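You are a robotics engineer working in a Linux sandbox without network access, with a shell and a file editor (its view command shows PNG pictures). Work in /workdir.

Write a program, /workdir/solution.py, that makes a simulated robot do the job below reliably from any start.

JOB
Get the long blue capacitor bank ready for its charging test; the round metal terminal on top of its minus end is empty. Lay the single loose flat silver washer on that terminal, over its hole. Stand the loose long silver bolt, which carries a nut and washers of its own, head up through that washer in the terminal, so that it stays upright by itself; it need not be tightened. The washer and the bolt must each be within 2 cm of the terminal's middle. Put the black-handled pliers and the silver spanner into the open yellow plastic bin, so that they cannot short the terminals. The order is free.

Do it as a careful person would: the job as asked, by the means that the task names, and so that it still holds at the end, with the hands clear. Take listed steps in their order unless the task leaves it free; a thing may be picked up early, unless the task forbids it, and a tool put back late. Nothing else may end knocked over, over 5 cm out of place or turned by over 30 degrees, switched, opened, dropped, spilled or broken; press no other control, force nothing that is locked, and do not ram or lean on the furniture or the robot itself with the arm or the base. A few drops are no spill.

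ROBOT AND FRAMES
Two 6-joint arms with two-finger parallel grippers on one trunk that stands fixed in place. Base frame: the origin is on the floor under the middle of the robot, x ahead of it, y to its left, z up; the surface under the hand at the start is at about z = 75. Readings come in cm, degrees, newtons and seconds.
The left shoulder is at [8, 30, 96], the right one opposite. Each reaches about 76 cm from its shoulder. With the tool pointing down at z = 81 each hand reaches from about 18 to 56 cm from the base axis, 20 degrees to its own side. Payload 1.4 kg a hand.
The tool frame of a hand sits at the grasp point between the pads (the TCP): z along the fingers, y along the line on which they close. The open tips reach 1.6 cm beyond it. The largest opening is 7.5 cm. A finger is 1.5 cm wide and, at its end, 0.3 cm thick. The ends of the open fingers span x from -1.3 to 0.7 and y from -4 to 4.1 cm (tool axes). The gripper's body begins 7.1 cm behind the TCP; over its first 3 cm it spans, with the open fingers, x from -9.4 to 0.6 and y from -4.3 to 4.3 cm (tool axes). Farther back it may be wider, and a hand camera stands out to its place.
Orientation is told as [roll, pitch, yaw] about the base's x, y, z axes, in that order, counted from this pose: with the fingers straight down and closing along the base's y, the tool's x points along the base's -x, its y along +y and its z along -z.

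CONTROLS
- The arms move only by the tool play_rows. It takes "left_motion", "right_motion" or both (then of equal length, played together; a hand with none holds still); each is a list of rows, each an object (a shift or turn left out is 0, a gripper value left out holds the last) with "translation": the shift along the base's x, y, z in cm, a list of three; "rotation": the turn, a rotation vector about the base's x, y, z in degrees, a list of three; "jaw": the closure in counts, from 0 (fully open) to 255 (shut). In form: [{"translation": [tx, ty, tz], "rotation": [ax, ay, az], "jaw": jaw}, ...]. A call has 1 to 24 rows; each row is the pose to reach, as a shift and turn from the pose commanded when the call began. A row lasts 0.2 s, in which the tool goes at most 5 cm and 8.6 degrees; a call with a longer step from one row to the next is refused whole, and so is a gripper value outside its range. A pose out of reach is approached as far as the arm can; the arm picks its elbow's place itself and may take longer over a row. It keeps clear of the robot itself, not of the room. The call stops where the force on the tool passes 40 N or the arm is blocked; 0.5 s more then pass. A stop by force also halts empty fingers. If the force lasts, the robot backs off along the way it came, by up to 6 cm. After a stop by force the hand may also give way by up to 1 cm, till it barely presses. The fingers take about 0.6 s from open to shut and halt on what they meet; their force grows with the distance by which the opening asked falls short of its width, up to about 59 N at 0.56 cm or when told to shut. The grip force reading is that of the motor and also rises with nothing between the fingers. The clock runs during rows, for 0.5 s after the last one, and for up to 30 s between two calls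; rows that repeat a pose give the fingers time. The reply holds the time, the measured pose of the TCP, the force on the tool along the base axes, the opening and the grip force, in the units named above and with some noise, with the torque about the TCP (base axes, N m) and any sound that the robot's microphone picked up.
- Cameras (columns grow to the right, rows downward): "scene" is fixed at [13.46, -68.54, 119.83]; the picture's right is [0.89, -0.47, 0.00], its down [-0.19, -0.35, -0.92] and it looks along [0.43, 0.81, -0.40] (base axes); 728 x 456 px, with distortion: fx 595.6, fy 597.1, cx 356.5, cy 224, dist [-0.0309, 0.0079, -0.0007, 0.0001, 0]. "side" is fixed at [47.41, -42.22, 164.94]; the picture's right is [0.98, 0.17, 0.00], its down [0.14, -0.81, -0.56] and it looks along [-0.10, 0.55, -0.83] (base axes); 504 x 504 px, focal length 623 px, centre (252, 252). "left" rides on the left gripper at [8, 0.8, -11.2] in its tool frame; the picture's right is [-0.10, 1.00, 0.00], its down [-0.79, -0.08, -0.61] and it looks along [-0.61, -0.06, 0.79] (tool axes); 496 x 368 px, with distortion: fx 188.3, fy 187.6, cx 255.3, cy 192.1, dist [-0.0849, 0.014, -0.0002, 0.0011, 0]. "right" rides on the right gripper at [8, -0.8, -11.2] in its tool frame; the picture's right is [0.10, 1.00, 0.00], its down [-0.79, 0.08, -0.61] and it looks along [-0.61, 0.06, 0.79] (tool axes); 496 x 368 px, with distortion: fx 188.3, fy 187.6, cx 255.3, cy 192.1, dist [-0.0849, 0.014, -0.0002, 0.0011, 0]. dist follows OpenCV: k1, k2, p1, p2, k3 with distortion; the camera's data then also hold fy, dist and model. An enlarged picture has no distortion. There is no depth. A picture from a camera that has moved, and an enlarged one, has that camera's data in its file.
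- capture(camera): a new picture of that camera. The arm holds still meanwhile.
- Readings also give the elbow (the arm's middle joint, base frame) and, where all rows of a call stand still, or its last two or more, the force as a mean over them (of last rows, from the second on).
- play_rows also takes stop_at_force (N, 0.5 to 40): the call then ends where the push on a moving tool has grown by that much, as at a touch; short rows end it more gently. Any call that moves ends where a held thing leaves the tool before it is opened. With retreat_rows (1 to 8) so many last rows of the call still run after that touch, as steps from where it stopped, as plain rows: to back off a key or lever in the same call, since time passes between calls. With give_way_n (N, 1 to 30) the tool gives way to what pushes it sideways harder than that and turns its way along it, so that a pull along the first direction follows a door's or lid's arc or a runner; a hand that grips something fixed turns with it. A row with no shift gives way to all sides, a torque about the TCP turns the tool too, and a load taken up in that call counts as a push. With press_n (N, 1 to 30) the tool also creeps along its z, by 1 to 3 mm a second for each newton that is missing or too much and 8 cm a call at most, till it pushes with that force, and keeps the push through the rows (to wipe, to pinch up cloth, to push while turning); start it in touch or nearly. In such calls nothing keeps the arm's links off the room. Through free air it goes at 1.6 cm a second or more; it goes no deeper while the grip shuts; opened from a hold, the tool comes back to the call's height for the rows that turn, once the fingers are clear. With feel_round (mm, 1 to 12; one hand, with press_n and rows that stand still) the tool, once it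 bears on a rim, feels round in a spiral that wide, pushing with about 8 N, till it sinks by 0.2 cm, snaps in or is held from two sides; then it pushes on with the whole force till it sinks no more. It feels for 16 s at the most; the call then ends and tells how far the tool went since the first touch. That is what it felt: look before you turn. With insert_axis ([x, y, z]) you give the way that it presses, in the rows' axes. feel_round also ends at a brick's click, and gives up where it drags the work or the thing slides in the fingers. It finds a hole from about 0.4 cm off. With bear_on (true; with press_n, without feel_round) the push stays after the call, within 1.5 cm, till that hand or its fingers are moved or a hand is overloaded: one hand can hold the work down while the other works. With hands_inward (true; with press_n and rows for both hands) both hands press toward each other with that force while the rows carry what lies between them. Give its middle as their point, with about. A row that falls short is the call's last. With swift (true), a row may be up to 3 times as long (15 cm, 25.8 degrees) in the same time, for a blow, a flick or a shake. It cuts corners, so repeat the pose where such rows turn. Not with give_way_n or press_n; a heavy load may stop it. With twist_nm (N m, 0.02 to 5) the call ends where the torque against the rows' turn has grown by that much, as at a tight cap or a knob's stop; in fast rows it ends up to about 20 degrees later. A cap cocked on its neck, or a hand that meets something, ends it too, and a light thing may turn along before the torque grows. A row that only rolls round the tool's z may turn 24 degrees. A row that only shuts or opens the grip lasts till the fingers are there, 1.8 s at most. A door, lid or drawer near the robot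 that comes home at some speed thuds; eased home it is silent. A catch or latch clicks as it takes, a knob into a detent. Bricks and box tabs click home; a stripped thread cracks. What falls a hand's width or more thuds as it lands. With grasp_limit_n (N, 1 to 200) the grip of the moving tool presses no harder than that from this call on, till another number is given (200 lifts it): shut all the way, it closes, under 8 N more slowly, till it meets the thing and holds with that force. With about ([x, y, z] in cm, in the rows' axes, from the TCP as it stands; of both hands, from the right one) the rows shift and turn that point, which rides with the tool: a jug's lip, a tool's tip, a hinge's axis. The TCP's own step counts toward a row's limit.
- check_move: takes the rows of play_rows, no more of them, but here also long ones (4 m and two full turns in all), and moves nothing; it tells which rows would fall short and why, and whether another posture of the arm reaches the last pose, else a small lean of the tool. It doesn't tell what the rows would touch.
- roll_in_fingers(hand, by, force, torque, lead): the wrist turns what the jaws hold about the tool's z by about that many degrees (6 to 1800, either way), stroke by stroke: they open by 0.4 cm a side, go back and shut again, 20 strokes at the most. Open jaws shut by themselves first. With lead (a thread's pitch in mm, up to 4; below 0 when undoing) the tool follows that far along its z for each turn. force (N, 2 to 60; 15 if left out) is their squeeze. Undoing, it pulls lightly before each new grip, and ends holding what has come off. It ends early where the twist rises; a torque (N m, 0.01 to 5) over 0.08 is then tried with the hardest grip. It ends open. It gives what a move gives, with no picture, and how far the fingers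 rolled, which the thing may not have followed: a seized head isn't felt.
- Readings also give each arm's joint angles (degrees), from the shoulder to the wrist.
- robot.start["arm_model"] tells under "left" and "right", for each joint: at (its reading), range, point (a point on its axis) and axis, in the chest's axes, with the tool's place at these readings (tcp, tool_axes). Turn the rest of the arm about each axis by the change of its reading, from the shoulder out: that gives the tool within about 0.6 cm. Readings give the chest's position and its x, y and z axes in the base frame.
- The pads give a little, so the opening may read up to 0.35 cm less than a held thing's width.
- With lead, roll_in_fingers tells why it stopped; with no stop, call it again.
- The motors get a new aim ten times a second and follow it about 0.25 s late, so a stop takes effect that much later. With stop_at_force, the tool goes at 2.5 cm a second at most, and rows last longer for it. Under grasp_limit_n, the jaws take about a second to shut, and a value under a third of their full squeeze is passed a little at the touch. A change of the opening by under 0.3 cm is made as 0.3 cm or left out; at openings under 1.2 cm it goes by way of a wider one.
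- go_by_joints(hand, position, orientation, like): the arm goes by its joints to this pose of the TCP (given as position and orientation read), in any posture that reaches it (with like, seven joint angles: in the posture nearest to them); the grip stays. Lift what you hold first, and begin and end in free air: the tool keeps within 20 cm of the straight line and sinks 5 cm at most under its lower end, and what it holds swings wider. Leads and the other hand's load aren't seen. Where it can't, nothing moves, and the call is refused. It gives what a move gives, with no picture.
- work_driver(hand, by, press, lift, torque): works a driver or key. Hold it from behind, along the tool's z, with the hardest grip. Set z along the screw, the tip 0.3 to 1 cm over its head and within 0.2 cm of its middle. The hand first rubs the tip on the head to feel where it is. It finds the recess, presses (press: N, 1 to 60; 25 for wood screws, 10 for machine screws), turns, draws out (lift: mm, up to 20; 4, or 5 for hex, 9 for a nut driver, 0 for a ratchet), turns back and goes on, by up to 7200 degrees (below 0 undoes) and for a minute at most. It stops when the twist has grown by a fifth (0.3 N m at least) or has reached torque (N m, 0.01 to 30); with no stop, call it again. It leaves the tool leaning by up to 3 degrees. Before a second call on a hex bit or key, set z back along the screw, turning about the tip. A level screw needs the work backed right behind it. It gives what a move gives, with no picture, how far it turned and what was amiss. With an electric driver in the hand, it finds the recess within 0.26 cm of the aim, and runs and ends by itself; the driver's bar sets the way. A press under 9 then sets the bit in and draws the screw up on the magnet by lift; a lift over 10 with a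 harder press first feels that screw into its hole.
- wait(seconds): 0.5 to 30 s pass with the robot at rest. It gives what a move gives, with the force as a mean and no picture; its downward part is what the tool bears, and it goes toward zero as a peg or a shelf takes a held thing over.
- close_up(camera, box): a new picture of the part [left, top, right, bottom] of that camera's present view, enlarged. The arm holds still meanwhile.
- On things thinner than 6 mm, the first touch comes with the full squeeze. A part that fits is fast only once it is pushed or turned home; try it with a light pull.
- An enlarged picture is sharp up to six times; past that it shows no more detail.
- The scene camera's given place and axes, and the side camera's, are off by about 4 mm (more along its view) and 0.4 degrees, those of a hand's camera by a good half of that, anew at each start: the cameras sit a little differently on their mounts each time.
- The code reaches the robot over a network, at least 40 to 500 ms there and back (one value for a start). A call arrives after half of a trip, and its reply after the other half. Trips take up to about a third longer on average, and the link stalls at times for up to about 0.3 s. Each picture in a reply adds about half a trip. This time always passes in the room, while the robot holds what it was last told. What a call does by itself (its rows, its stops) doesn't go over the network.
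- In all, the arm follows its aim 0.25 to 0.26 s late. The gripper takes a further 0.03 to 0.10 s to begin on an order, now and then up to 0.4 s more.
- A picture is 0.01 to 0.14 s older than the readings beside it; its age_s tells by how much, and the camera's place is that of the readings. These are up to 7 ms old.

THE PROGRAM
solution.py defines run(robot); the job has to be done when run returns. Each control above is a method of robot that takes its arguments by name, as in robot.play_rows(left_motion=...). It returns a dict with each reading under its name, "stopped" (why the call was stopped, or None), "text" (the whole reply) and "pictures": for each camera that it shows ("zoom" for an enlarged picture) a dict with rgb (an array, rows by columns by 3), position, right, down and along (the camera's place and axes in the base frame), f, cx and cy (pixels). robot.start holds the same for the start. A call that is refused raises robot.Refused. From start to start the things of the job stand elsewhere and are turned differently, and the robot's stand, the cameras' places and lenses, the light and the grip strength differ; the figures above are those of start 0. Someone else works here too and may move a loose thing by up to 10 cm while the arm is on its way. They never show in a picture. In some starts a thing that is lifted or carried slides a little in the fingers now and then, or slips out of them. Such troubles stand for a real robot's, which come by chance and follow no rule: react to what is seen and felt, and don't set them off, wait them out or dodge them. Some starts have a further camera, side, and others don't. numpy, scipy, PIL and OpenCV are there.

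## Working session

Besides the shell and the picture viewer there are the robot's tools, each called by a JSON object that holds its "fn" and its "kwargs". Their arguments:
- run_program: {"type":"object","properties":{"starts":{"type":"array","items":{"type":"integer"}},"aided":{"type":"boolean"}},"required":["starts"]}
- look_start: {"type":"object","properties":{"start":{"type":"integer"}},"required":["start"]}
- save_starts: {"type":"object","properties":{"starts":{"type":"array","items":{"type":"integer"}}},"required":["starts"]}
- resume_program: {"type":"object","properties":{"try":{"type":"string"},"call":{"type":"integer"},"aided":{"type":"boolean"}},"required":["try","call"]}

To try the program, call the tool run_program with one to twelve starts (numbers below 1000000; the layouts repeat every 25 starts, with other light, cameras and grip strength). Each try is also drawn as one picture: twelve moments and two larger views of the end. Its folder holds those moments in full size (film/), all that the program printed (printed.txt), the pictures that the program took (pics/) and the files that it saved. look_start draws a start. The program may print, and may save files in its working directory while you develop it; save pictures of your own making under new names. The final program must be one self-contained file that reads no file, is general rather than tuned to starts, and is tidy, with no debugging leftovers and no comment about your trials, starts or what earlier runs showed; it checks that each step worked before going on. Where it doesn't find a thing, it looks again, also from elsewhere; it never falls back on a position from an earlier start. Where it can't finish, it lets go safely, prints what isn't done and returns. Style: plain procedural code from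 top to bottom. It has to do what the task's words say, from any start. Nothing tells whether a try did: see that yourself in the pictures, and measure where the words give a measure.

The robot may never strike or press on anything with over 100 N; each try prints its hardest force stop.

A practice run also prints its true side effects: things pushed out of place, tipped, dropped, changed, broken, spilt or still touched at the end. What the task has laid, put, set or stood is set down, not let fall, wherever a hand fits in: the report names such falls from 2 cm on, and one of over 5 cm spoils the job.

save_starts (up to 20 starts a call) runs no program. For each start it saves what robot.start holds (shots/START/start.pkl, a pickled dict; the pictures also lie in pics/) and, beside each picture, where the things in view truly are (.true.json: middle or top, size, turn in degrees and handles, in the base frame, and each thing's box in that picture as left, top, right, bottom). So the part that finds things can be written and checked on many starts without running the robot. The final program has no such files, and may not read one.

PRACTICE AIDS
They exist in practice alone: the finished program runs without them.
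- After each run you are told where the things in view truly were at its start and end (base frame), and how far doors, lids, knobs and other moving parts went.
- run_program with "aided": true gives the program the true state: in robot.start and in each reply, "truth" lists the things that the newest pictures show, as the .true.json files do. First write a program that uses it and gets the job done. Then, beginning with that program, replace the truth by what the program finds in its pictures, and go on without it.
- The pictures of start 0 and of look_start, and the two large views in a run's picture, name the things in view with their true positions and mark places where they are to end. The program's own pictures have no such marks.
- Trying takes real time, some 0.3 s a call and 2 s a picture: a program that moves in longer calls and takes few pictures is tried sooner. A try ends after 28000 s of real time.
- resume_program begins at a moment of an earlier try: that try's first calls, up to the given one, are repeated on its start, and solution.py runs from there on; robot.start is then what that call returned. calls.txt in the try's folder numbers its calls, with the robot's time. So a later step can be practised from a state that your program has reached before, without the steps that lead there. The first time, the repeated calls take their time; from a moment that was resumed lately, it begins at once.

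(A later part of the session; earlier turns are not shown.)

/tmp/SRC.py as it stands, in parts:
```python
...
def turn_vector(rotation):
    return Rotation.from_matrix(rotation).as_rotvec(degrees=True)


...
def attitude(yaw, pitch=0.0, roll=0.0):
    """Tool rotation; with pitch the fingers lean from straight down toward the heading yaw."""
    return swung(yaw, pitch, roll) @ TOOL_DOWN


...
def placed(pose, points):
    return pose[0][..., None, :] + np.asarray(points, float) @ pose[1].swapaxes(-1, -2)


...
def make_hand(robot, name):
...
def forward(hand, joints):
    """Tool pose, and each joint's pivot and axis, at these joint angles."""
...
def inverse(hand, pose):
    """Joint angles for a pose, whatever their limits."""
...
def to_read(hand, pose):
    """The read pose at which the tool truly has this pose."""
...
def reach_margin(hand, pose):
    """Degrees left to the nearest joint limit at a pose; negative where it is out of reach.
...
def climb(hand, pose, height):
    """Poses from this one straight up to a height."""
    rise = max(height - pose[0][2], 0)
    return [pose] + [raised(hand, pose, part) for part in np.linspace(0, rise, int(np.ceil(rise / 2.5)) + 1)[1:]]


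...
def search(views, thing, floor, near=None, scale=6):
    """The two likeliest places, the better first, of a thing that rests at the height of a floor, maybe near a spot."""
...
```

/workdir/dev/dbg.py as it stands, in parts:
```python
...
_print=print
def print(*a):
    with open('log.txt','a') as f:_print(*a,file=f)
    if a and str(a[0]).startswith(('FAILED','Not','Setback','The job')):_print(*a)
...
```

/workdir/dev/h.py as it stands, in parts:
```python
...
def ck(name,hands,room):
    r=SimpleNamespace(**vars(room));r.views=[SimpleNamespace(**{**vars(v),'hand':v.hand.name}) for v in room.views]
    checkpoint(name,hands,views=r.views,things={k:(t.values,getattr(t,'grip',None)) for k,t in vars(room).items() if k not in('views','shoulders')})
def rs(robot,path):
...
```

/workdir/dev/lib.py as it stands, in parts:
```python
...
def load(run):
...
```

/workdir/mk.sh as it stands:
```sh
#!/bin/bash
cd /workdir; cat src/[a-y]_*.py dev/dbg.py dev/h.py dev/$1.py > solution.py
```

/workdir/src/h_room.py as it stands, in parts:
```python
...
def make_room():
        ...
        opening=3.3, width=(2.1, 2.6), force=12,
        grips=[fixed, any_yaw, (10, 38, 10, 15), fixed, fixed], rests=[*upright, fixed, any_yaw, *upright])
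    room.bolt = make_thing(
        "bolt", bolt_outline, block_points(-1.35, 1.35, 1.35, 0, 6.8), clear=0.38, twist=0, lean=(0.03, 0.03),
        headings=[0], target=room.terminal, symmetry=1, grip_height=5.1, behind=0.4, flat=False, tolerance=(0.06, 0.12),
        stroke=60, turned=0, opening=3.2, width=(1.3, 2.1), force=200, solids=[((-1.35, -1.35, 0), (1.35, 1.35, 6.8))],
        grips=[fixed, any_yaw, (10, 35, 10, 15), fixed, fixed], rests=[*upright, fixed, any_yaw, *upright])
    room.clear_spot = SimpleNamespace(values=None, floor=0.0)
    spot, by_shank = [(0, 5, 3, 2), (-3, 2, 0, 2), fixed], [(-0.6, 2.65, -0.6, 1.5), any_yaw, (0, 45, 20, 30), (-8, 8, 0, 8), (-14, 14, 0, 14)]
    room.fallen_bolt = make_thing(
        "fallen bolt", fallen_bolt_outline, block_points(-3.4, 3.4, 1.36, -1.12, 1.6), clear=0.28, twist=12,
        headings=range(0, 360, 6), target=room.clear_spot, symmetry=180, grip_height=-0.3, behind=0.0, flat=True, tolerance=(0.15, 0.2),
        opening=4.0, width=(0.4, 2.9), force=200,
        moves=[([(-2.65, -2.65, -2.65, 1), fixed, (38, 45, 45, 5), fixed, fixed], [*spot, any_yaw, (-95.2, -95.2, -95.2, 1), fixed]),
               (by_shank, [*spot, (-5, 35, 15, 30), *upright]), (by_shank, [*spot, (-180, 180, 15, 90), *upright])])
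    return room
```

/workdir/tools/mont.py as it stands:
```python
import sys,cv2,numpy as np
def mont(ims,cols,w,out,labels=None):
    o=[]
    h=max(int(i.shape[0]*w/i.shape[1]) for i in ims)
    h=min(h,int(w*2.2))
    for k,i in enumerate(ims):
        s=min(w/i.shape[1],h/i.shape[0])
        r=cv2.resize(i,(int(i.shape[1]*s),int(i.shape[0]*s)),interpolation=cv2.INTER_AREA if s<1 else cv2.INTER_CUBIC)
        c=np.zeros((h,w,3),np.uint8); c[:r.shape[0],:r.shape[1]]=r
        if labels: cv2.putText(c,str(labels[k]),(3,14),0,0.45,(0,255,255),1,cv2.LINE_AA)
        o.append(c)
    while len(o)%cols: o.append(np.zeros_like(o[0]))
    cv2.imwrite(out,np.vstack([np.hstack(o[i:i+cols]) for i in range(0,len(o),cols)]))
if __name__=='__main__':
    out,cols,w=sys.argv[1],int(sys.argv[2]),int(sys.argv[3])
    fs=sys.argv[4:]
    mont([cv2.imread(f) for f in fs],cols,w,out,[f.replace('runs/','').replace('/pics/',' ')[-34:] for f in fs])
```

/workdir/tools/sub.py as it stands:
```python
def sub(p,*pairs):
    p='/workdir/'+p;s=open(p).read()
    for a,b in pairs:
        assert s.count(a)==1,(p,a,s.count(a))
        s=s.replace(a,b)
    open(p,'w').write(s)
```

```bash
cd /workdir; cat dev/lib.py; cat > /tmp/a1.py <<'E'
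import glob,pickle
exec(''.join(open(f).read() for f in sorted(glob.glob('/workdir/src/[a-y]_*.py'))))
np.set_printoptions(precision=2,suppress=True,linewidth=200)
L=pickle.load(open('/workdir/runs/039_start21/log.pkl','rb'))
for v in L['views'][-6:]:
    print(v.call,v.hand.name,v.joints,v.read[0],v.tool[0])
v=L['views'][-2];h=v.hand
print(h.limits.T,h.zeros,h.links,h.pivots)
pose=v.tool
for p in climb(h,pose,101):print(p[0],inverse(h,to_read(h,p)),reach_margin(h,p))
E
python3 /tmp/a1.py
```

```text
import sys,pickle,glob,os
sys.path.insert(0,'/workdir/tools')
from mont import mont
src=''.join(open(f).read() for f in sorted(glob.glob('/workdir/src/[a-y]_*.py')))
exec(compile(src,'SRC','exec'))
open('/tmp/SRC.py','w').write(src)
np.set_printoptions(precision=2,suppress=True,linewidth=200)
def load(run):
    d=pickle.load(open(f'/workdir/runs/{run}/log.pkl','rb'))
    d['T']={t['name']:t for t in (d.get('truth') or [])}
    if run[:3] in('007','008'):
        for v in d['views']: v.centre=v.centre-0.5
    hs={}
    for v in d['views']:
        if v.hand is not None: v.hand=hs.setdefault(v.hand.name,v.hand)
    d['hands']=hs
    return d
RUNS=['007_start1','007_start5','007_start6','008_start3','008_start8','008_start11','008_start14','008_start17']
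def tagged(d,tag): return [v for v in d['views'] if v.tag==tag]

def show(ims,cols,w,labels=None,out='/workdir/pics/m.png'):
    ims=[np.ascontiguousarray(i[...,::-1] if i.ndim==3 else np.dstack([i]*3)) for i in ims]
    mont(ims,cols,w,out,labels)
def bright(v,g=0.55): return (255*(v.rgb/255.)**g).astype(np.uint8)
def dots(im,px,col=(255,0,0),r=1):
    for p in np.reshape(px,(-1,2)):
        if abs(p).max()<5000: cv2.circle(im,(int(round(p[0]*16)),int(round(p[1]*16))),int(r*16),col,-1,cv2.LINE_AA,4)
    return im
def cal(r): return pickle.load(open(f'/tmp/{r}.pkl','rb'))
657 right [48.8 28.9 60.6 78.1 93.4 -0.8] [ 33.25  -0.53 100.98] [ 33.19  -0.57 100.71]
661 right [ 60.   27.5 115.2   5.4 127.9  43.5] [34.26  3.24 82.88] [33.94  2.63 82.38]
664 right [ 60.6  30.3 119.4  -0.9 128.2  43.3] [33.43  2.44 79.91] [33.07  1.78 79.49]
667 right [ 60.7  33.4 119.9  -4.3 128.2  43.3] [33.37  2.47 78.07] [33.    1.79 77.68]
676 right [ 60.7  35.2 119.6  -5.3 127.7  43.5] [33.23  2.58 77.06] [32.84  1.89 76.68]
685 right [ 60.7  35.2 119.5  -5.  127.7  43.8] [33.22  2.58 77.07] [32.84  1.88 76.69]
[[-148.    -88.     25.76  -88.      2.   -118.  ]
 [ 173.    118.    175.     88.    178.    118.  ]] [  0.     0.01  13.76 166.23  90.     0.  ] [26.39 25.23  7.4 ] [[  6.   -29.99  91.9 ]
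 [  8.   -30.    95.99]
 [ 19.88 -30.05 119.56]
 [ 44.1  -30.15 112.5 ]
 [ 48.06 -30.16 105.11]
 [ 44.12 -30.16 101.57]]
[32.84  1.89 76.68] [ 60.62  35.13 119.57  -5.28 127.58  43.43] 31.400305626295047
[32.84  1.89 79.12] [ 60.62  30.89 118.99  -0.49 127.58  43.43] 31.21811506647828
[32.84  1.89 81.55] [ 60.62  26.99 117.89   4.49 127.58  43.43] 30.86052953720215
[32.84  1.89 83.98] [ 60.62  23.46 116.27   9.61 127.58  43.43] 30.33011883305819
[32.84  1.89 86.41] [ 60.62  20.34 114.14  14.83 127.58  43.43] 29.63005427755431
[32.84  1.89 88.84] [ 60.62  17.66 111.52  20.11 127.58  43.43] 28.763410577838602
[32.84  1.89 91.27] [ 60.62  15.44 108.41  25.42 127.58  43.43] 27.73233984160964
[32.84  1.89 93.71] [ 60.62  13.68 104.81  30.76 127.58  43.43] 26.537132530503623
[32.84  1.89 96.14] [ 60.62  12.41 100.72  36.13 127.58  43.43] 25.175117117361527
[32.84  1.89 98.57] [ 60.62  11.62  96.11  41.53 127.58  43.43] 23.639252262106
[ 32.84   1.89 101.  ] [ 60.62  11.32  90.93  46.99 127.58  43.43] 21.916097792476382
```

```bash
cd /workdir; cat > dev/k4.py <<'E'
def go(robot):
    L=pickle.load(open('/workdir/runs/039_start21/log.pkl','rb'))
    v=L['views'][-2]
    h=make_hand(robot,'right')
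    def chk(poses):
        rows=[{"translation": (p - h.aim[0]).tolist(),"rotation": turn_vector(r @ h.aim[1].T).tolist()} for p,r in poses]
        return robot.check_move(right_motion=rows)['text']
    p,r=v.read
    _print(chk([(p+[4,0,20],r),(p+[4,0,0],r),(p,r)]+[(p+[0,0,z],r) for z in (0.5,1,2,3,5,8,12,16,20,24)]))
    for dx in (1,2,3,-1):
        _print(dx,chk([(p+[6,0,20],r),(p+[6,0,0],r),(p+[dx,0,0],r)]+[(p+[dx,0,z],r) for z in (0.5,1,2,3,5,8,12,16,20,24)]))
E
./mk.sh k4
```

```text
(no output)
```

{"fn": "run_program", "kwargs": {"starts": [21], "aided": true}}

```text
start 21: the program ran to its end; ended at 1 s after 5 calls; force stops 0; side effects: none; picture: runs/041_start21/film.png
truly, at the start (base frame, cm): washer middle [48.0, 5.0, 75.1], turned -90.0 degrees; supercapacitor bank middle [38.5, 29.9, 82.1], turned -82.0 degrees; minus terminal bolt middle [29.0, 20.0, 78.4], turned -90.0 degrees; pliers middle [33.8, 5.1, 75.6], turned 81.0 degrees; parts bin middle [48.0, -17.0, 81.2], turned -90.0 degrees; spanner middle [29.6, -16.2, 75.4], turned 89.0 degrees; marker pen middle [42.0, -39.0, 75.9], turned 7.0 degrees; minus terminal nut middle [29.0, 20.0, 76.5], turned to 90.0 degrees (shut 0.0, open 12470.0); minus terminal washer middle [29.0, 20.0, 75.8], slid to -0.02 (shut 0.0, open 4.3); plus terminal washer middle [36.3, 45.6, 89.4], slid to -0.0 (shut 0.0, open 2.7); plus spring washer middle [36.3, 45.6, 89.6], slid to 0.03 (shut 0.0, open 2.8); plus terminal nut middle [36.3, 45.6, 90.0], turned to 90.0 degrees (shut 0.0, open 7862.0); plus terminal bolt middle [36.3, 45.6, 91.1], turned -82.0 degrees; glass fuse middle [52.0, -28.5, 75.3], turned -65.0 degrees; pen middle [40.0, -46.0, 75.5], turned -6.0 degrees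; ceramic fuse middle [56.0, -29.7, 75.3], turned -105.0 degrees
truly, at the end (base frame, cm): washer middle [48.0, 5.0, 75.1], turned -90.0 degrees; supercapacitor bank middle [38.5, 29.9, 82.1], turned -82.0 degrees; minus terminal bolt middle [29.0, 20.0, 78.4], turned -90.0 degrees; pliers middle [33.8, 5.1, 75.6], turned 81.0 degrees; parts bin middle [48.0, -17.0, 81.2], turned -90.0 degrees; spanner middle [29.6, -16.2, 75.4], turned 89.0 degrees; marker pen middle [42.0, -39.0, 75.9], turned 7.0 degrees; minus terminal nut middle [29.0, 20.0, 76.5], turned to 90.0 degrees (shut 0.0, open 12470.0); minus terminal washer middle [29.0, 20.0, 75.8], slid to -0.02 (shut 0.0, open 4.3); plus terminal washer middle [36.3, 45.6, 89.4], slid to -0.0 (shut 0.0, open 2.7); plus spring washer middle [36.3, 45.6, 89.6], slid to 0.03 (shut 0.0, open 2.8); plus terminal nut middle [36.3, 45.6, 90.0], turned to 90.0 degrees (shut 0.0, open 7862.0); plus terminal bolt middle [36.3, 45.6, 91.1], turned -82.0 degrees; glass fuse middle [52.0, -28.5, 75.3], turned -65.0 degrees; pen middle [40.0, -46.0, 75.5], turned -6.0 degrees; ceramic fuse middle [56.0, -29.7, 75.3], turned -105.0 degrees
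truly, parts that move: minus terminal nut turns from 0 (shut) to 12470 (open) degrees: 90 at the start, 90 to 90 on the way, 90 at the end; minus terminal washer slides from 0 (shut) to 43 (open) mm: -0.2 at the start, -0.2 to -0.2 on the way, -0.2 at the end; plus terminal washer slides from 0 (shut) to 27 (open) mm: -0 at the start, -0 to -0 on the way, -0 at the end; plus spring washer slides from 0 (shut) to 28 (open) mm: 0.3 at the start, 0.3 to 0.3 on the way, 0.3 at the end; plus terminal nut turns from 0 (shut) to 7862 (open) degrees: 90 at the start, 90 to 90 on the way, 90 at the end
every row is in reach
1 every row is in reach
2 every row is in reach
3 every row is in reach
-1 right hand would fall short: row 6 (row 6: the arm would meet the robot's body; short by 0.6 cm and 0.0 degrees; another posture of the arm reaches the last pose)
```

```bash
cd /workdir; cat > dev/k4.py <<'E'
import re
def go(robot):
    CAP[0]=5000
    out=[]
    for name in ('right',):
        h=make_hand(robot,name)
        def chk(poses):
            rows=[{"translation": (p - h.aim[0]).tolist(),"rotation": turn_vector(r @ h.aim[1].T).tolist()} for p,r in poses]
            return robot.check_move(**{name+'_motion':rows})['text']
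        for z in (77,85,95,101):
          for y in (-30,-20,-12,-5,2,10,18):
            for yaw in (-40,0,40,80):
              for pitch in (0,25,45):
                r=attitude(yaw,pitch)
                xs=np.arange(42,19,-1.0)
                ps=[(np.array([x,y,z],float),r) for x in xs]
                ok=[p for p in ps if reach_margin(h,p)>2]
                if len(ok)<3:continue
                t=chk(ok)
                m=re.search(r'\(row (\d+): ([^;]*)',t)
                out.append((name,y,z,yaw,pitch,[p[0][0] for p in ok],t))
    pickle.dump(out,open('trunk.pkl','wb'))
    _print(len(out))
E
./mk.sh k4
```

```text
(no output)
```

{"fn": "run_program", "kwargs": {"starts": [21], "aided": true}}

```text
start 21: the program ran to its end; ended at 45 s after 292 calls; force stops 0; side effects: none; picture: runs/042_start21/film.png
truly, at the start (base frame, cm): washer middle [48.0, 5.0, 75.1], turned -90.0 degrees; supercapacitor bank middle [38.5, 29.9, 82.1], turned -82.0 degrees; minus terminal bolt middle [29.0, 20.0, 78.4], turned -90.0 degrees; pliers middle [33.8, 5.1, 75.6], turned 81.0 degrees; parts bin middle [48.0, -17.0, 81.2], turned -90.0 degrees; spanner middle [29.6, -16.2, 75.4], turned 89.0 degrees; marker pen middle [42.0, -39.0, 75.9], turned 7.0 degrees; minus terminal nut middle [29.0, 20.0, 76.5], turned to 90.0 degrees (shut 0.0, open 12470.0); minus terminal washer middle [29.0, 20.0, 75.8], slid to -0.02 (shut 0.0, open 4.3); plus terminal washer middle [36.3, 45.6, 89.4], slid to -0.0 (shut 0.0, open 2.7); plus spring washer middle [36.3, 45.6, 89.6], slid to 0.03 (shut 0.0, open 2.8); plus terminal nut middle [36.3, 45.6, 90.0], turned to 90.0 degrees (shut 0.0, open 7862.0); plus terminal bolt middle [36.3, 45.6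, 91.1], turned -82.0 degrees; glass fuse middle [52.0, -28.5, 75.3], turned -65.0 degrees; pen middle [40.0, -46.0, 75.5], turned -6.0 degrees; ceramic fuse middle [56.0, -29.7, 75.3], turned -105.0 degrees
truly, at the end (base frame, cm): washer middle [48.0, 5.0, 75.1], turned -90.0 degrees; supercapacitor bank middle [38.5, 29.9, 82.1], turned -82.0 degrees; minus terminal bolt middle [29.0, 20.0, 78.4], turned -90.0 degrees; pliers middle [33.8, 5.1, 75.6], turned 81.0 degrees; parts bin middle [48.0, -17.0, 81.2], turned -90.0 degrees; spanner middle [29.6, -16.2, 75.4], turned 89.0 degrees; marker pen middle [42.0, -39.0, 75.9], turned 7.0 degrees; minus terminal nut middle [29.0, 20.0, 76.5], turned to 90.0 degrees (shut 0.0, open 12470.0); minus terminal washer middle [29.0, 20.0, 75.8], slid to -0.02 (shut 0.0, open 4.3); plus terminal washer middle [36.3, 45.6, 89.4], slid to -0.0 (shut 0.0, open 2.7); plus spring washer middle [36.3, 45.6, 89.6], slid to 0.03 (shut 0.0, open 2.8); plus terminal nut middle [36.3, 45.6, 90.0], turned to 90.0 degrees (shut 0.0, open 7862.0); plus terminal bolt middle [36.3, 45.6, 91.1], turned -82.0 degrees; glass fuse middle [52.0, -28.5, 75.3], turned -65.0 degrees; pen middle [40.0, -46.0, 75.5], turned -6.0 degrees; ceramic fuse middle [56.0, -29.7, 75.3], turned -105.0 degrees
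truly, parts that move: minus terminal nut turns from 0 (shut) to 12470 (open) degrees: 90 at the start, 90 to 90 on the way, 90 at the end; minus terminal washer slides from 0 (shut) to 43 (open) mm: -0.2 at the start, -0.2 to -0.2 on the way, -0.2 at the end; plus terminal washer slides from 0 (shut) to 27 (open) mm: -0 at the start, -0 to -0 on the way, -0 at the end; plus spring washer slides from 0 (shut) to 28 (open) mm: 0.3 at the start, 0.3 to 0.3 on the way, 0.3 at the end; plus terminal nut turns from 0 (shut) to 7862 (open) degrees: 90 at the start, 90 to 90 on the way, 90 at the end
292
```

```bash
cd /workdir; cat > /tmp/a2.py <<'E'
exec(open('/workdir/dev/lib.py').read())
import re
out=pickle.load(open('/workdir/runs/042_start21/trunk.pkl','rb'))
h=load('039_start21')['hands']['right']
print(h.wrist)
for name,y,z,yaw,pitch,xs,t in out:
    if 'every row' in t: continue
    m=re.search(r'\(row (\d+): ([^;]*); short by ([\d.]+) cm and ([\d.]+)',t)
    if not m: print('??',t);continue
    x=xs[int(m[1])-1]+float(m[3]);pose=(np.array([x,y,z],float),attitude(yaw,pitch))
    q=inverse(h,pose);piv=forward(h,q)[2]
    print(y,z,yaw,pitch,'x',x,m[2][-22:],m[3],m[4],'wrist',placed(pose,[h.wrist])[0],'j4',piv[3],'el',piv[2],'cam',placed(pose,[h.camera[0]])[0])
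E
python3 /tmp/a2.py | cut -c1-200 | head -120
```

```text
[ -4.4   -0.   -16.63]
-30 77 -40 0 x 20.7  meet the robot's body 0.7 0.0 wrist [ 24.07 -32.83  93.63] j4 [ 24.08 -32.83 101.03] el [ 10.6  -30.72 122.25] cam [ 14.15 -25.44  88.27]
-30 77 -40 25 x 28.6  meet the robot's body 0.6 0.0 wrist [ 26.27 -28.05  93.93] j4 [ 23.99 -28.27 100.97] el [ 10.53 -29.56 122.26] cam [ 18.97 -22.86  83.86]
-30 77 -40 45 x 29.8  meet the robot's body 0.8 0.0 wrist [ 23.18 -24.44  91.87] j4 [ 19.88 -25.51  98.41] el [ 11.62 -28.18 122.09] cam [ 18.92 -21.81  79.35]
-30 77 0 0 x 20.5  meet the robot's body 0.5 0.0 wrist [ 24.9  -30.    93.63] j4 [ 24.91 -30.   101.03] el [ 11.18 -30.   122.19] cam [ 12.55 -30.72  88.27]
-30 77 0 25 x 30.9  meet the robot's body 0.9 0.0 wrist [ 27.86 -30.    93.93] j4 [ 24.74 -30.   100.64] el [ 11.55 -29.99 122.14] cam [ 18.93 -30.72  83.86]
-30 77 40 0 x 21.0  meet the robot's body 1.0 0.0 wrist [ 24.37 -27.17  93.63] j4 [ 24.38 -27.17 101.03] el [ 10.85 -29.25 122.22] cam [ 15.37 -35.66  88.27]
-30 77 40 25 x 27.5  meet the robot's body 0.5 0.0 wrist [ 25.17 -31.95  93.93] j4 [ 22.91 -31.72 100.97] el [  9.56 -30.36 122.34] cam [ 18.79 -38.25  83.86]
-30 77 40 45 x 28.6  meet the robot's body 0.6 0.0 wrist [ 21.98 -35.56  91.87] j4 [ 18.8  -34.45  98.46] el [ 10.76 -31.65 122.21] cam [ 18.65 -39.29  79.35]
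-30 77 80 0 x 22.8  meet the robot's body 0.8 0.0 wrist [ 23.56 -25.67  93.63] j4 [ 23.57 -25.66 101.03] el [ 10.35 -28.92 122.27] cam [ 22.13 -37.95  88.27]
-30 77 80 25 x 23.1  meet the robot's body 1.1 0.0 wrist [ 22.57 -32.99  93.93] j4 [ 22.6  -33.   101.33] el [  8.89 -30.52 122.37] cam [ 21.73 -41.91  83.86]
-30 77 80 45 x 23.5  meet the robot's body 0.5 0.0 wrist [ 22.   -38.52  91.87] j4 [ 23.94 -39.55  98.94] el [ 13.89 -34.2  121.45] cam [ 21.85 -43.51  79.35]
-20 77 -40 0 x 20.7  meet the robot's body 0.7 0.0 wrist [ 24.07 -22.83  93.63] j4 [ 24.08 -22.83 101.03] el [ 11.23 -27.92 122.13] cam [ 14.15 -15.44  88.27]
-20 77 -40 25 x 28.6  meet the robot's body 0.6 0.0 wrist [ 26.27 -18.05  93.93] j4 [ 25.3  -18.62 101.24] el [ 12.65 -26.08 121.76] cam [ 18.97 -12.86  83.86]
-20 77 -40 45 x 29.8  meet the robot's body 0.8 0.0 wrist [ 23.18 -14.44  91.87] j4 [ 22.44 -15.11  99.2 ] el [ 13.28 -23.4  121.2 ] cam [ 18.92 -11.81  79.35]
-20 77 0 25 x 30.9  meet the robot's body 0.9 0.0 wrist [ 27.86 -20.    93.93] j4 [ 25.24 -21.2  100.74] el [ 12.66 -26.95 121.84] cam [ 18.93 -20.72  83.86]
-20 77 0 45 x 32.2  meet the robot's body 1.2 0.0 wrist [ 23.55 -20.    91.87] j4 [ 19.34 -22.4   97.46] el [ 13.12 -25.94 121.65] cam [ 18.61 -20.72  79.35]
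-20 77 40 0 x 21.0  meet the robot's body 1.0 0.0 wrist [ 24.37 -17.17  93.63] j4 [ 24.38 -17.17 101.03] el [ 12.52 -25.44 121.7 ] cam [ 15.37 -25.66  88.27]
-20 77 40 25 x 27.5  meet the robot's body 0.5 0.0 wrist [ 25.17 -21.95  93.93] j4 [ 22.4  -23.11 100.69] el [ 10.32 -28.18 122.25] cam [ 18.79 -28.25  83.86]
-20 77 80 0 x 22.8  meet the robot's body 0.8 0.0 wrist [ 23.56 -15.67  93.63] j4 [ 23.57 -15.66 101.03] el [ 12.32 -24.84 121.66] cam [ 22.13 -27.95  88.27]
-20 77 80 25 x 23.1  meet the robot's body 1.1 0.0 wrist [ 22.57 -22.99  93.93] j4 [ 20.91 -23.7  101.11] el [  8.41 -28.97 122.38] cam [ 21.73 -31.91  83.86]
-20 77 80 45 x 23.5  meet the robot's body 0.5 0.0 wrist [ 22.   -28.52  91.87] j4 [ 20.13 -28.69  99.03] el [ 10.38 -29.59 122.28] cam [ 21.85 -33.51  79.35]
-12 77 -40 0 x 20.7  meet the robot's body 0.7 0.0 wrist [ 24.07 -14.83  93.63] j4 [ 24.08 -14.82 101.03] el [ 12.77 -24.32 121.49] cam [14.15 -7.44 88.27]
-12 77 -40 25 x 28.6  meet the robot's body 0.6 0.0 wrist [ 26.27 -10.05  93.93] j4 [ 26.04 -10.27 101.32] el [ 14.37 -21.75 120.52] cam [18.97 -4.86 83.86]
-12 77 -40 45 x 29.8  meet the robot's body 0.8 0.0 wrist [23.18 -6.44 91.87] j4 [23.47 -6.03 99.25] el [ 14.46 -18.39 119.31] cam [18.92 -3.81 79.35]
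-12 77 0 25 x 30.9  meet the robot's body 0.9 0.0 wrist [ 27.86 -12.    93.93] j4 [ 25.93 -13.59 100.89] el [ 14.13 -23.3  120.97] cam [ 18.93 -12.72  83.86]
-12 77 0 45 x 32.2  meet the robot's body 1.2 0.0 wrist [ 23.55 -12.    91.87] j4 [ 20.6  -15.03  97.94] el [ 13.39 -22.42 120.95] cam [ 18.61 -12.72  79.35]
-12 77 40 0 x 21.0  meet the robot's body 1.0 0.0 wrist [24.37 -9.17 93.63] j4 [ 24.38  -9.16 101.03] el [ 13.78 -21.18 120.52] cam [ 15.37 -17.66  88.27]
-12 77 40 25 x 27.5  meet the robot's body 0.5 0.0 wrist [ 25.17 -13.95  93.93] j4 [ 22.78 -15.95 100.64] el [ 12.13 -24.87 121.7 ] cam [ 18.79 -20.25  83.86]
-12 77 40 45 x 28.6  meet the robot's body 0.6 0.0 wrist [ 21.98 -17.56  91.87] j4 [ 17.86 -20.77  97.1 ] el [ 12.86 -24.66 121.52] cam [ 18.65 -21.29  79.35]
-12 77 80 0 x 22.8  meet the robot's body 0.8 0.0 wrist [23.56 -7.67 93.63] j4 [ 23.57  -7.66 101.03] el [ 13.53 -20.42 120.34] cam [ 22.13 -19.95  88.27]
-12 77 80 25 x 23.1  meet the robot's body 1.1 0.0 wrist [ 22.57 -14.99  93.93] j4 [ 20.68 -16.7  100.88] el [ 10.53 -25.89 122.06] cam [ 21.73 -23.91  83.86]
-12 77 80 45 x 23.5  meet the robot's body 0.5 0.0 wrist [ 22.   -20.52  91.87] j4 [ 18.53 -22.57  98.07] el [ 11.63 -26.66 121.99] cam [ 21.85 -25.51  79.35]
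-5 77 -40 0 x 20.8  meet the robot's body 0.8 0.0 wrist [24.17 -7.83 93.63] j4 [ 24.18  -7.82 101.03] el [ 13.83 -20.44 120.27] cam [14.25 -0.44 88.27]
-5 77 -40 25 x 28.6  meet the robot's body 0.6 0.0 wrist [26.27 -3.05 93.93] j4 [ 26.38  -2.89 101.33] el [ 15.35 -17.56 118.64] cam [18.97  2.14 83.86]
-5 77 -40 45 x 29.8  meet the robot's body 0.8 0.0 wrist [23.18  0.56 91.87] j4 [23.84  1.74 99.15] el [ 14.98 -14.03 116.74] cam [18.92  3.19 79.35]
-5 77 0 25 x 30.9  meet the robot's body 0.9 0.0 wrist [27.86 -5.   93.93] j4 [ 26.43  -6.63 101.  ] el [ 15.17 -19.51 119.54] cam [18.93 -5.72 83.86]
-5 77 0 45 x 32.2  meet the robot's body 1.2 0.0 wrist [23.55 -5.   91.87] j4 [21.44 -8.01 98.29] el [ 13.79 -18.9  119.72] cam [18.61 -5.72 79.35]
-5 77 40 0 x 20.9  meet the robot's body 0.9 0.0 wrist [24.27 -2.17 93.63] j4 [ 24.27  -2.16 101.03] el [ 14.43 -17.16 118.76] cam [ 15.27 -10.66  88.27]
-5 77 40 25 x 27.5  meet the robot's body 0.5 0.0 wrist [25.17 -6.95 93.93] j4 [ 23.2   -9.32 100.66] el [ 13.34 -21.17 120.63] cam [ 18.79 -13.25  83.86]
-5 77 40 45 x 28.6  meet the robot's body 0.6 0.0 wrist [ 21.98 -10.56  91.87] j4 [ 18.69 -14.56  97.15] el [ 13.05 -21.41 120.76] cam [ 18.65 -14.29  79.35]
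-5 77 80 0 x 22.8  meet the robot's body 0.8 0.0 wrist [23.56 -0.67 93.63] j4 [ 23.57  -0.66 101.03] el [ 14.18 -16.34 118.42] cam [ 22.13 -12.95  88.27]
-5 77 80 25 x 23.1  meet the robot's body 1.1 0.0 wrist [22.57 -7.99 93.93] j4 [ 20.87 -10.25 100.77] el [ 11.95 -22.09 121.18] cam [ 21.73 -16.91  83.86]
-5 77 80 45 x 23.5  meet the robot's body 0.5 0.0 wrist [ 22.   -13.52  91.87] j4 [ 18.72 -16.89  97.57] el [ 12.69 -23.11 121.27] cam [ 21.85 -18.51  79.35]
2 77 -40 0 x 20.7  meet the robot's body 0.7 0.0 wrist [24.07 -0.83 93.63] j4 [ 24.07  -0.82 101.03] el [ 14.42 -16.4  118.37] cam [14.15  6.56 88.27]
2 77 -40 25 x 28.6  meet the robot's body 0.6 0.0 wrist [26.27  3.95 93.93] j4 [ 26.55   4.43 101.31] el [ 15.97 -13.3  115.8 ] cam [18.97  9.14 83.86]
2 77 -40 45 x 29.8  meet the robot's body 0.8 0.0 wrist [23.18  7.56 91.87] j4 [23.97  9.29 99.02] el [ 15.23  -9.81 112.99] cam [18.92 10.19 79.35]
2 77 0 25 x 30.9  meet the robot's body 0.9 0.0 wrist [27.86  2.   93.93] j4 [ 26.8    0.45 101.09] el [ 15.9  -15.5  117.32] cam [18.93  1.28 83.86]
2 77 0 45 x 32.1  meet the robot's body 1.1 0.0 wrist [23.45  2.   91.87] j4 [21.92 -0.8  98.54] el [ 14.1  -15.14 117.77] cam [18.51  1.28 79.35]
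2 77 40 0 x 21.0  meet the robot's body 1.0 0.0 wrist [24.37  4.83 93.63] j4 [ 24.37   4.84 101.03] el [ 14.93 -13.07 116.07] cam [15.37 -3.66 88.27]
2 77 40 25 x 27.5  meet the robot's body 0.5 0.0 wrist [25.17  0.05 93.93] j4 [ 23.56  -2.48 100.69] el [ 14.15 -17.22 118.88] cam [18.79 -6.25 83.86]
2 77 40 45 x 28.6  meet the robot's body 0.6 0.0 wrist [21.98 -3.56 91.87] j4 [19.35 -7.9  97.24] el [ 13.22 -18.04 119.52] cam [18.65 -7.29 79.35]
2 77 80 0 x 22.8  meet the robot's body 0.8 0.0 wrist [23.56  6.33 93.63] j4 [ 23.56   6.34 101.03] el [ 14.59 -12.23 115.55] cam [22.13 -5.95 88.27]
2 77 80 25 x 23.1  meet the robot's body 1.1 0.0 wrist [22.57 -0.99 93.93] j4 [ 21.1   -3.57 100.71] el [ 12.82 -18.06 119.63] cam [21.73 -9.91 83.86]
2 77 80 45 x 23.5  meet the robot's body 0.5 0.0 wrist [22.   -6.52 91.87] j4 [ 19.2  -10.63  97.34] el [ 13.12 -19.54 120.14] cam [ 21.85 -11.51  79.35]
10 77 -40 0 x 20.7  meet the robot's body 0.7 0.0 wrist [24.07  7.17 93.63] j4 [ 24.07   7.18 101.03] el [ 14.89 -11.72 114.99] cam [14.15 14.56 88.27]
10 77 -40 25 x 28.6  meet the robot's body 0.6 0.0 wrist [26.27 11.95 93.93] j4 [ 26.64  12.72 101.28] el [ 16.44  -8.39 110.6 ] cam [18.97 17.14 83.86]
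10 77 -40 45 x 37.2 uld meet the other arm 1.2 2.0 wrist [30.58 15.56 91.87] j4 [31.27 16.85 99.12] el [ 19.31  -5.33 100.39] cam [26.32 18.19 79.35]
10 77 0 25 x 30.9  meet the robot's body 0.9 0.0 wrist [27.86 10.   93.93] j4 [ 27.09   8.59 101.15] el [ 16.5  -10.79 113.35] cam [18.93  9.28 83.86]
10 77 0 45 x 32.2  meet the robot's body 1.2 0.0 wrist [23.55 10.   91.87] j4 [22.44  7.48 98.74] el [ 14.46 -10.72 114.27] cam [18.61  9.28 79.35]
10 77 40 0 x 21.0  meet the robot's body 1.0 0.0 wrist [24.37 12.83 93.63] j4 [ 24.37  12.83 101.03] el [ 15.28  -8.36 111.25] cam [15.37  4.34 88.27]
10 77 40 25 x 27.5  meet the robot's body 0.5 0.0 wrist [25.17  8.05 93.93] j4 [ 23.86   5.45 100.73] el [ 14.75 -12.62 115.79] cam [18.79  1.75 83.86]
10 77 40 45 x 28.6  meet the robot's body 0.6 0.0 wrist [21.98  4.44 91.87] j4 [19.89 -0.06 97.35] el [ 13.39 -14.06 117.31] cam [18.65  0.71 79.35]
10 77 80 0 x 32.7 uld meet the other arm 0.7 0.0 wrist [33.46 14.33 93.63] j4 [ 33.46  14.34 101.03] el [ 20.28  -6.95 104.13] cam [32.03  2.05 88.27]
10 77 80 25 x 23.1  meet the robot's body 1.1 0.0 wrist [22.57  7.01 93.93] j4 [ 21.33   4.23 100.67] el [ 13.42 -13.42 116.87] cam [21.73 -1.91 83.86]
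10 77 80 45 x 23.5  meet the robot's body 0.5 0.0 wrist [22.    1.48 91.87] j4 [19.68 -3.07 97.22] el [ 13.35 -15.52 118.22] cam [21.85 -3.51 79.35]
18 77 -40 0 x 30.3 uld meet the other arm 1.3 1.0 wrist [33.67 15.17 93.63] j4 [ 33.67  15.17 101.03] el [ 20.5   -6.33 101.79] cam [23.75 22.56 88.27]
18 77 0 0 x 27.5 uld meet the other arm 4.5 0.0 wrist [31.9  18.   93.63] j4 [ 31.35  16.99 100.92] el [19.43 -5.11 98.5 ] cam [19.55 17.28 88.27]
18 77 0 25 x 38.1 uld meet the other arm 4.1 2.0 wrist [35.06 18.   93.93] j4 [ 33.64  15.67 101.02] el [20.64 -5.81 98.56] cam [26.13 17.28 83.86]
18 77 0 45 x 45.6 uld meet the other arm 3.6 3.0 wrist [36.95 18.   91.87] j4 [35.03 15.03 98.37] el [21.37 -6.15 97.2 ] cam [32.01 17.28 79.35]
18 77 40 25 x 40.1 uld meet the other arm 1.1 1.0 wrist [37.77 16.05 93.93] j4 [ 36.05  13.55 100.68] el [ 21.74  -7.18 101.97] cam [31.39  9.75 83.86]
18 77 40 45 x 28.6  meet the robot's body 0.6 0.0 wrist [21.98 12.44 91.87] j4 [20.26  7.9  97.45] el [ 13.53  -9.99 113.92] cam [18.65  8.71 79.35]
18 77 80 25 x 37.5 uld meet the other arm 0.5 0.0 wrist [36.97 15.01 93.93] j4 [ 35.33  12.63 100.74] el [ 21.22  -7.87 104.88] cam [36.13  6.09 83.86]
18 77 80 45 x 23.5  meet the robot's body 0.5 0.0 wrist [22.    9.48 91.87] j4 [20.06  4.7  97.16] el [ 13.49 -11.51 115.35] cam [21.85  4.49 79.35]
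-30 85 -40 45 x 23.5  meet the robot's body 0.5 0.0 wrist [ 16.88 -24.44  99.87] j4 [ 14.49 -25.66 106.77] el [ -5.86 -36.04 117.49] cam [ 12.62 -21.81  87.35]
-30 85 0 0 x 22.9  meet the robot's body 0.9 0.0 wrist [ 27.3  -30.   101.63] j4 [ 27.31 -30.   109.03] el [  5.85 -29.99 122.3 ] cam [ 14.95 -30.72  96.27]
-30 85 0 25 x 26.2  meet the robot's body 1.2 0.0 wrist [ 23.16 -30.   101.93] j4 [ 20.04 -30.   108.64] el [ -2.35 -29.99 120.27] cam [ 14.23 -30.72  91.86]
-30 85 0 45 x 26.1  meet the robot's body 1.1 0.0 wrist [ 17.45 -30.    99.87] j4 [ 12.23 -30.   105.11] el [-11.44 -29.98 113.84] cam [ 12.51 -30.72  87.35]
-30 85 40 45 x 20.7  meet the robot's body 0.7 0.0 wrist [ 14.08 -35.56  99.87] j4 [ 12.51 -34.48 107.03] el [ -7.08 -20.98 115.4 ] cam [ 10.75 -39.29  87.35]
-30 85 80 0 x 20.9  meet the robot's body 0.9 0.0 wrist [ 21.66 -25.67 101.63] j4 [ 21.67 -25.66 109.03] el [  0.36 -31.55 121.19] cam [ 20.23 -37.95  96.27]
-30 85 80 25 x 21.0  meet the robot's body 1.0 0.0 wrist [ 20.47 -32.99 101.93] j4 [ 20.58 -33.02 109.34] el [ -1.56 -28.43 120.53] cam [ 19.63 -41.91  91.86]
-20 85 -40 45 x 20.7  meet the robot's body 0.7 0.0 wrist [ 14.08 -14.44  99.87] j4 [ 14.8  -13.04 107.11] el [  5.49 -30.98 122.2 ] cam [  9.82 -11.81  87.35]
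-20 85 0 45 x 26.0  meet the robot's body 1.0 0.0 wrist [ 17.35 -20.    99.87] j4 [ 14.02 -22.93 105.79] el [ -2.06 -37.09 119.1 ] cam [ 12.41 -20.72  87.35]
-20 85 40 25 x 22.8  meet the robot's body 0.8 0.0 wrist [ 20.47 -21.95 101.93] j4 [ 17.79 -23.45 108.67] el [ -1.94 -34.4  119.94] cam [ 14.09 -28.25  91.86]
-20 85 40 45 x 22.6  meet the robot's body 0.6 0.0 wrist [ 15.98 -25.56  99.87] j4 [ 11.3  -27.64 105.21] el [-10.64 -37.39 112.96] cam [ 12.65 -29.29  87.35]
-20 85 80 0 x 20.9  meet the robot's body 0.9 0.0 wrist [ 21.66 -15.67 101.63] j4 [ 21.67 -15.66 109.03] el [  5.83 -30.15 122.29] cam [ 20.23 -27.95  96.27]
-20 85 80 25 x 21.0  meet the robot's body 1.0 0.0 wrist [ 20.47 -22.99 101.93] j4 [ 18.73 -23.84 109.08] el [ -1.66 -33.7  120.2 ] cam [ 19.63 -31.91  91.86]
-20 85 80 45 x 21.4  meet the robot's body 0.4 0.0 wrist [ 19.9  -28.52  99.87] j4 [ 17.94 -28.72 107.01] el [ -3.81 -31.04 119.57] cam [ 19.75 -33.51  87.35]
-12 85 40 45 x 22.5  meet the robot's body 0.5 0.0 wrist [ 15.88 -17.56  99.87] j4 [ 12.66 -21.61 105.16] el [ -0.27 -37.89 119.46] cam [ 12.55 -21.29  87.35]
-12 85 80 0 x 20.9  meet the robot's body 0.9 0.0 wrist [ 21.66  -7.67 101.63] j4 [ 21.67  -7.66 109.03] el [  9.28 -25.31 122.12] cam [ 20.23 -19.95  96.27]
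-12 85 80 25 x 21.0  meet the robot's body 1.0 0.0 wrist [ 20.47 -14.99 101.93] j4 [ 18.63 -16.91 108.84] el [  3.6  -32.48 121.82] cam [ 19.63 -23.91  91.86]
-12 85 80 45 x 21.4  meet the robot's body 0.4 0.0 wrist [ 19.9  -20.52  99.87] j4 [ 16.41 -22.9  105.94] el [ -0.69 -34.56 120.38] cam [ 19.75 -25.51  87.35]
-5 85 40 45 x 20.7  meet the robot's body 0.7 0.0 wrist [ 14.08 -10.56  99.87] j4 [ 12.2  -15.09 105.41] el [  4.88 -32.7  121.92] cam [ 10.75 -14.29  87.35]
-5 85 80 0 x 20.9  meet the robot's body 0.9 0.0 wrist [ 21.66  -0.67 101.63] j4 [ 21.67  -0.66 109.03] el [ 11.16 -20.33 120.82] cam [ 20.23 -12.95  96.27]
-5 85 80 25 x 21.0  meet the robot's body 1.0 0.0 wrist [ 20.47  -7.99 101.93] j4 [ 18.88 -10.42 108.74] el [  7.22 -28.15 122.38] cam [ 19.63 -16.91  91.86]
-5 85 80 45 x 21.4  meet the robot's body 0.4 0.0 wrist [ 19.9  -13.52  99.87] j4 [ 16.78 -17.21 105.47] el [  4.51 -31.76 122.03] cam [ 19.75 -18.51  87.35]
2 85 40 45 x 20.7  meet the robot's body 0.7 0.0 wrist [14.08 -3.56 99.87] j4 [ 12.69  -8.1  105.54] el [  7.18 -26.13 122.31] cam [10.75 -7.29 87.35]
2 85 80 0 x 20.9  meet the robot's body 0.9 0.0 wrist [ 21.66   6.33 101.63] j4 [ 21.66   6.34 109.03] el [ 12.38 -15.2  118.3 ] cam [20.23 -5.95 96.27]
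2 85 80 25 x 21.0  meet the robot's body 1.0 0.0 wrist [ 20.47  -0.99 101.93] j4 [ 19.13  -3.69 108.69] el [  9.49 -23.01 121.74] cam [19.63 -9.91 91.86]
2 85 80 45 x 21.4  meet the robot's body 0.4 0.0 wrist [19.9  -6.52 99.87] j4 [ 17.33 -10.86 105.28] el [  7.86 -26.85 122.33] cam [ 19.75 -11.51  87.35]
10 85 40 45 x 20.7  meet the robot's body 0.7 0.0 wrist [14.08  4.44 99.87] j4 [ 13.02  -0.05 105.65] el [  8.44 -19.6  120.92] cam [10.75  0.71 87.35]
10 85 80 0 x 20.9  meet the robot's body 0.9 0.0 wrist [ 21.66  14.33 101.63] j4 [ 21.66  14.34 109.03] el [ 13.37  -9.14 113.08] cam [20.23  2.05 96.27]
10 85 80 25 x 21.0  meet the robot's body 1.0 0.0 wrist [ 20.47   7.01 101.93] j4 [ 19.35   4.15 108.66] el [ 11.06 -17.05 119.55] cam [19.63 -1.91 91.86]
10 85 80 45 x 21.4  meet the robot's body 0.4 0.0 wrist [19.9   1.48 99.87] j4 [ 17.82  -3.22 105.18] el [  9.95 -21.04 121.21] cam [19.75 -3.51 87.35]
18 85 0 45 x 22.0 uld meet the other arm 1.0 0.0 wrist [13.35 18.   99.87] j4 [ 13.18  16.91 107.19] el [  9.44  -7.51 112.31] cam [ 8.41 17.28 87.35]
18 85 40 45 x 20.8  meet the robot's body 0.8 0.0 wrist [14.18 12.44 99.87] j4 [ 13.32   7.99 105.72] el [  9.15 -13.67 117.96] cam [10.85  8.71 87.35]
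18 85 80 25 x 21.0  meet the robot's body 1.0 0.0 wrist [ 20.47  15.01 101.93] j4 [ 19.52  12.06 108.65] el [ 12.08 -11.08 115.42] cam [19.63  6.09 91.86]
18 85 80 45 x 21.4  meet the robot's body 0.4 0.0 wrist [19.9   9.48 99.87] j4 [ 18.17   4.59 105.14] el [ 11.12 -15.46 118.73] cam [19.75  4.49 87.35]
-30 95 0 25 x 24.0  meet the robot's body 1.0 0.0 wrist [ 20.96 -30.   111.93] j4 [ 17.84 -30.   118.64] el [ -7.36 -29.99 117.45] cam [ 12.03 -30.72 101.86]
-30 95 0 45 x 28.9  meet the robot's body 0.9 0.0 wrist [ 20.25 -30.   109.87] j4 [ 15.03 -30.   115.11] el [-10.2  -29.98 115.1 ] cam [ 15.31 -30.72  97.35]
-20 95 40 25 x 20.6  meet the robot's body 0.6 0.0 wrist [ 18.27 -21.95 111.93] j4 [ 15.68 -23.66 118.65] el [ -5.4  -37.46 117.26] cam [ 11.89 -28.25 101.86]
-20 95 40 45 x 24.8  meet the robot's body 0.8 0.0 wrist [ 18.18 -25.56 109.87] j4 [ 13.42 -27.29 115.27] el [-10.26 -35.91 113.99] cam [ 14.85 -29.29  97.35]
18 95 0 45 x 22.8 uld meet the other arm 0.8 0.0 wrist [ 14.15  18.   109.87] j4 [ 13.94  16.8  117.17] el [  9.8   -7.62 112.38] cam [ 9.21 17.28 97.35]
-30 101 0 45 x 22.1  meet the robot's body 1.1 0.0 wrist [ 13.45 -30.   115.87] j4 [  8.22 -30.   121.11] el [-14.4  -29.97 109.95] cam [  8.51 -30.72 103.35]
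```

```bash
cd /workdir; cat /tmp/f6.py; cat tools/sub.py; grep -n "shoulders" -r src dev/h.py dev/dbg.py | cut -c1-150
```

```text
exec(open('/workdir/dev/lib.py').read())
hands,st,_=pickle.load(open('runs/037_start21/washer.pkl','rb'))
_c=choose
def choose(c,r):
    o=_c(c,r);L[0]=o;return o
L=[0]
for sh in eval(sys.argv[1]):
  room=make_room();sh=np.array(sh)
  for k,(v,g) in st['things'].items():getattr(room,k).values=v.copy();getattr(room,k).values[:2]+=sh
  room.bolt.values=None;f=room.fallen_bolt;room.clear_spot.values=np.r_[np.array([33.8,5.1])+sh,75,0,0,0,0]
  for a in range(-120,121,30):
    r=min(4.7,7.3/max(np.cos(np.radians(a-8)),.1)-3.4)
    f.values=np.r_[(np.array([29,20,0])+r*heading(a))[:2]+sh,76.12,0,0,a+180,0];out=[]
    for k in range(4):
      for name,(f.grips,f.rests) in zip(('stand','aim','turn'),f.moves):
        try:plan_grip(hands[0],room,f);ok=True;break
        except NoWay:ok=False
      v=L[0][0];out.append('%s%s s%.1f p%d ->%d (%.1f)'%(name,'' if ok else ' NO',v[0],v[2],v[8],L[0][1]))
      if not ok or name=='stand':break
      f.values=np.r_[room.clear_spot.values[:2]+v[5:7],76.12,0,0,v[8],0]
    print(sh,a,' | '.join(out),flush=True)
def sub(p,*pairs):
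    p='/workdir/'+p;s=open(p).read()
    for a,b in pairs:
        assert s.count(a)==1,(p,a,s.count(a))
        s=s.replace(a,b)
    open(p,'w').write(s)
src/h_room.py:19:    room.shoulders = SimpleNamespace(values=np.zeros(7), solids=[((0, y - 8, 70), (17, y + 8, 102)) for y in (-30, 30)])
src/g_plan.py:23:    """Boxes, as a pose with the low and the high corner, round the shoulders and the tall things on the bench."""
src/g_plan.py:24:    boxes = [(values_pose(thing.values), *box) for thing in (room.shoulders, room.bank, room.bin, room.bolt)
dev/h.py:33:    checkpoint(name,hands,views=r.views,things={k:(t.values,getattr(t,'grip',None)) for k,t in vars(room).items() if k not in('views','sho
```

```bash
cd /workdir; grep -c "room.body" src/*.py; python3 - <<'E'
exec(open('tools/sub.py').read())
sub('src/h_room.py',
("""    room.shoulders = SimpleNamespace(values=np.zeros(7), solids=[((0, y - 8, 70), (17, y + 8, 102)) for y in (-30, 30)])
""","""    room.body = SimpleNamespace(values=np.zeros(7), solids=[
        ((0, -45, 0), (17, 45, 84)), ((0, -38, 84), (17, -22, 102)), ((0, 22, 84), (17, 38, 102))])
"""),
("""[(0, 5, 3, 2), (-3, 2, 0, 2), fixed]""","""[(2, 8, 5.5, 2), (-3, 2, 0, 2), fixed]"""),
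("""               (by_shank, [*spot, (-5, 35, 15, 30), *upright]), (by_shank, [*spot, (-180, 180, 15, 90), *upright])])""",
"""               (by_shank, [*spot, (-180, 180, 15, 60), *upright])])"""))
sub('src/g_plan.py',("round the shoulders and","round the robot's body and"),("room.shoulders","room.body"))
sub('dev/h.py',("'shoulders'","'body'"))
E
sed -i "s/('stand','aim','turn')/('stand','turn')/" /tmp/f6.py
(timeout 560 python3 /tmp/f6.py "[(0,0)]" > /tmp/o1.txt &  timeout 560 python3 /tmp/f6.py "[(0,-5)]" > /tmp/o2.txt; wait); cat /tmp/o1.txt /tmp/o2.txt
```

```text
src/a_head.py:0
src/b_arm.py:0
src/c_cam.py:0
src/d_fit.py:0
src/e_things.py:0
src/f_find.py:0
src/g_plan.py:0
src/h_room.py:0
src/i_see.py:0
src/j_steps.py:0
src/z_run.py:0
[0 0] -120 turn s-0.6 p14 ->7 (0.5) | stand s-2.6 p45 ->-128 (1.6)
[0 0] -90 turn s-0.6 p7 ->31 (0.7) | stand s-2.6 p45 ->-128 (1.8)
[0 0] -60 turn s-0.2 p3 ->28 (1.8) | stand s-2.6 p45 ->-128 (1.8)
[0 0] -30 turn s0.7 p44 ->133 (2.8) | turn s-0.6 p11 ->33 (0.6) | stand s-2.6 p45 ->-128 (1.8)
[0 0] 0 turn s2.6 p23 ->37 (7.7) | stand s-2.6 p45 ->-128 (1.8)
[0 0] 30 turn s1.5 p45 ->154 (2.9) | turn s-0.6 p11 ->33 (0.6) | stand s-2.6 p45 ->-128 (1.8)
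[0 0] 60 turn s0.3 p0 ->7 (0.8) | stand s-2.6 p45 ->-128 (1.7)
[0 0] 90 stand s-2.6 p42 ->-129 (2.8)
[0 0] 120 turn s-0.5 p9 ->7 (0.3) | stand s-2.6 p45 ->-128 (1.6)
[ 0 -5] -120 turn s-0.6 p14 ->6 (0.6) | stand s-2.6 p45 ->-136 (1.7)
[ 0 -5] -90 turn s-0.6 p8 ->30 (0.6) | stand s-2.6 p45 ->-136 (1.9)
[ 0 -5] -60 turn s-0.2 p2 ->27 (1.6) | stand s-2.6 p45 ->-136 (1.9)
[ 0 -5] -30 turn s0.8 p45 ->131 (2.1) | turn s-0.6 p8 ->30 (0.5) | stand s-2.6 p45 ->-136 (1.9)
[ 0 -5] 0 turn s2.6 p24 ->31 (7.5) | stand s-2.6 p45 ->-136 (1.9)
[ 0 -5] 30 turn s1.5 p45 ->154 (3.0) | turn s-0.6 p8 ->30 (0.5) | stand s-2.6 p45 ->-136 (1.9)
[ 0 -5] 60 turn s0.3 p0 ->7 (0.8) | stand s-2.6 p45 ->-136 (1.9)
[ 0 -5] 90 stand s-2.6 p44 ->-136 (2.6)
[ 0 -5] 120 turn s-0.5 p9 ->7 (0.3) | stand s-2.6 p45 ->-136 (1.7)
```

```bash
cd /workdir; ./mk.sh k3; python3 -c "import ast;ast.parse(open('solution.py').read())"
```

```text
(no output)
```

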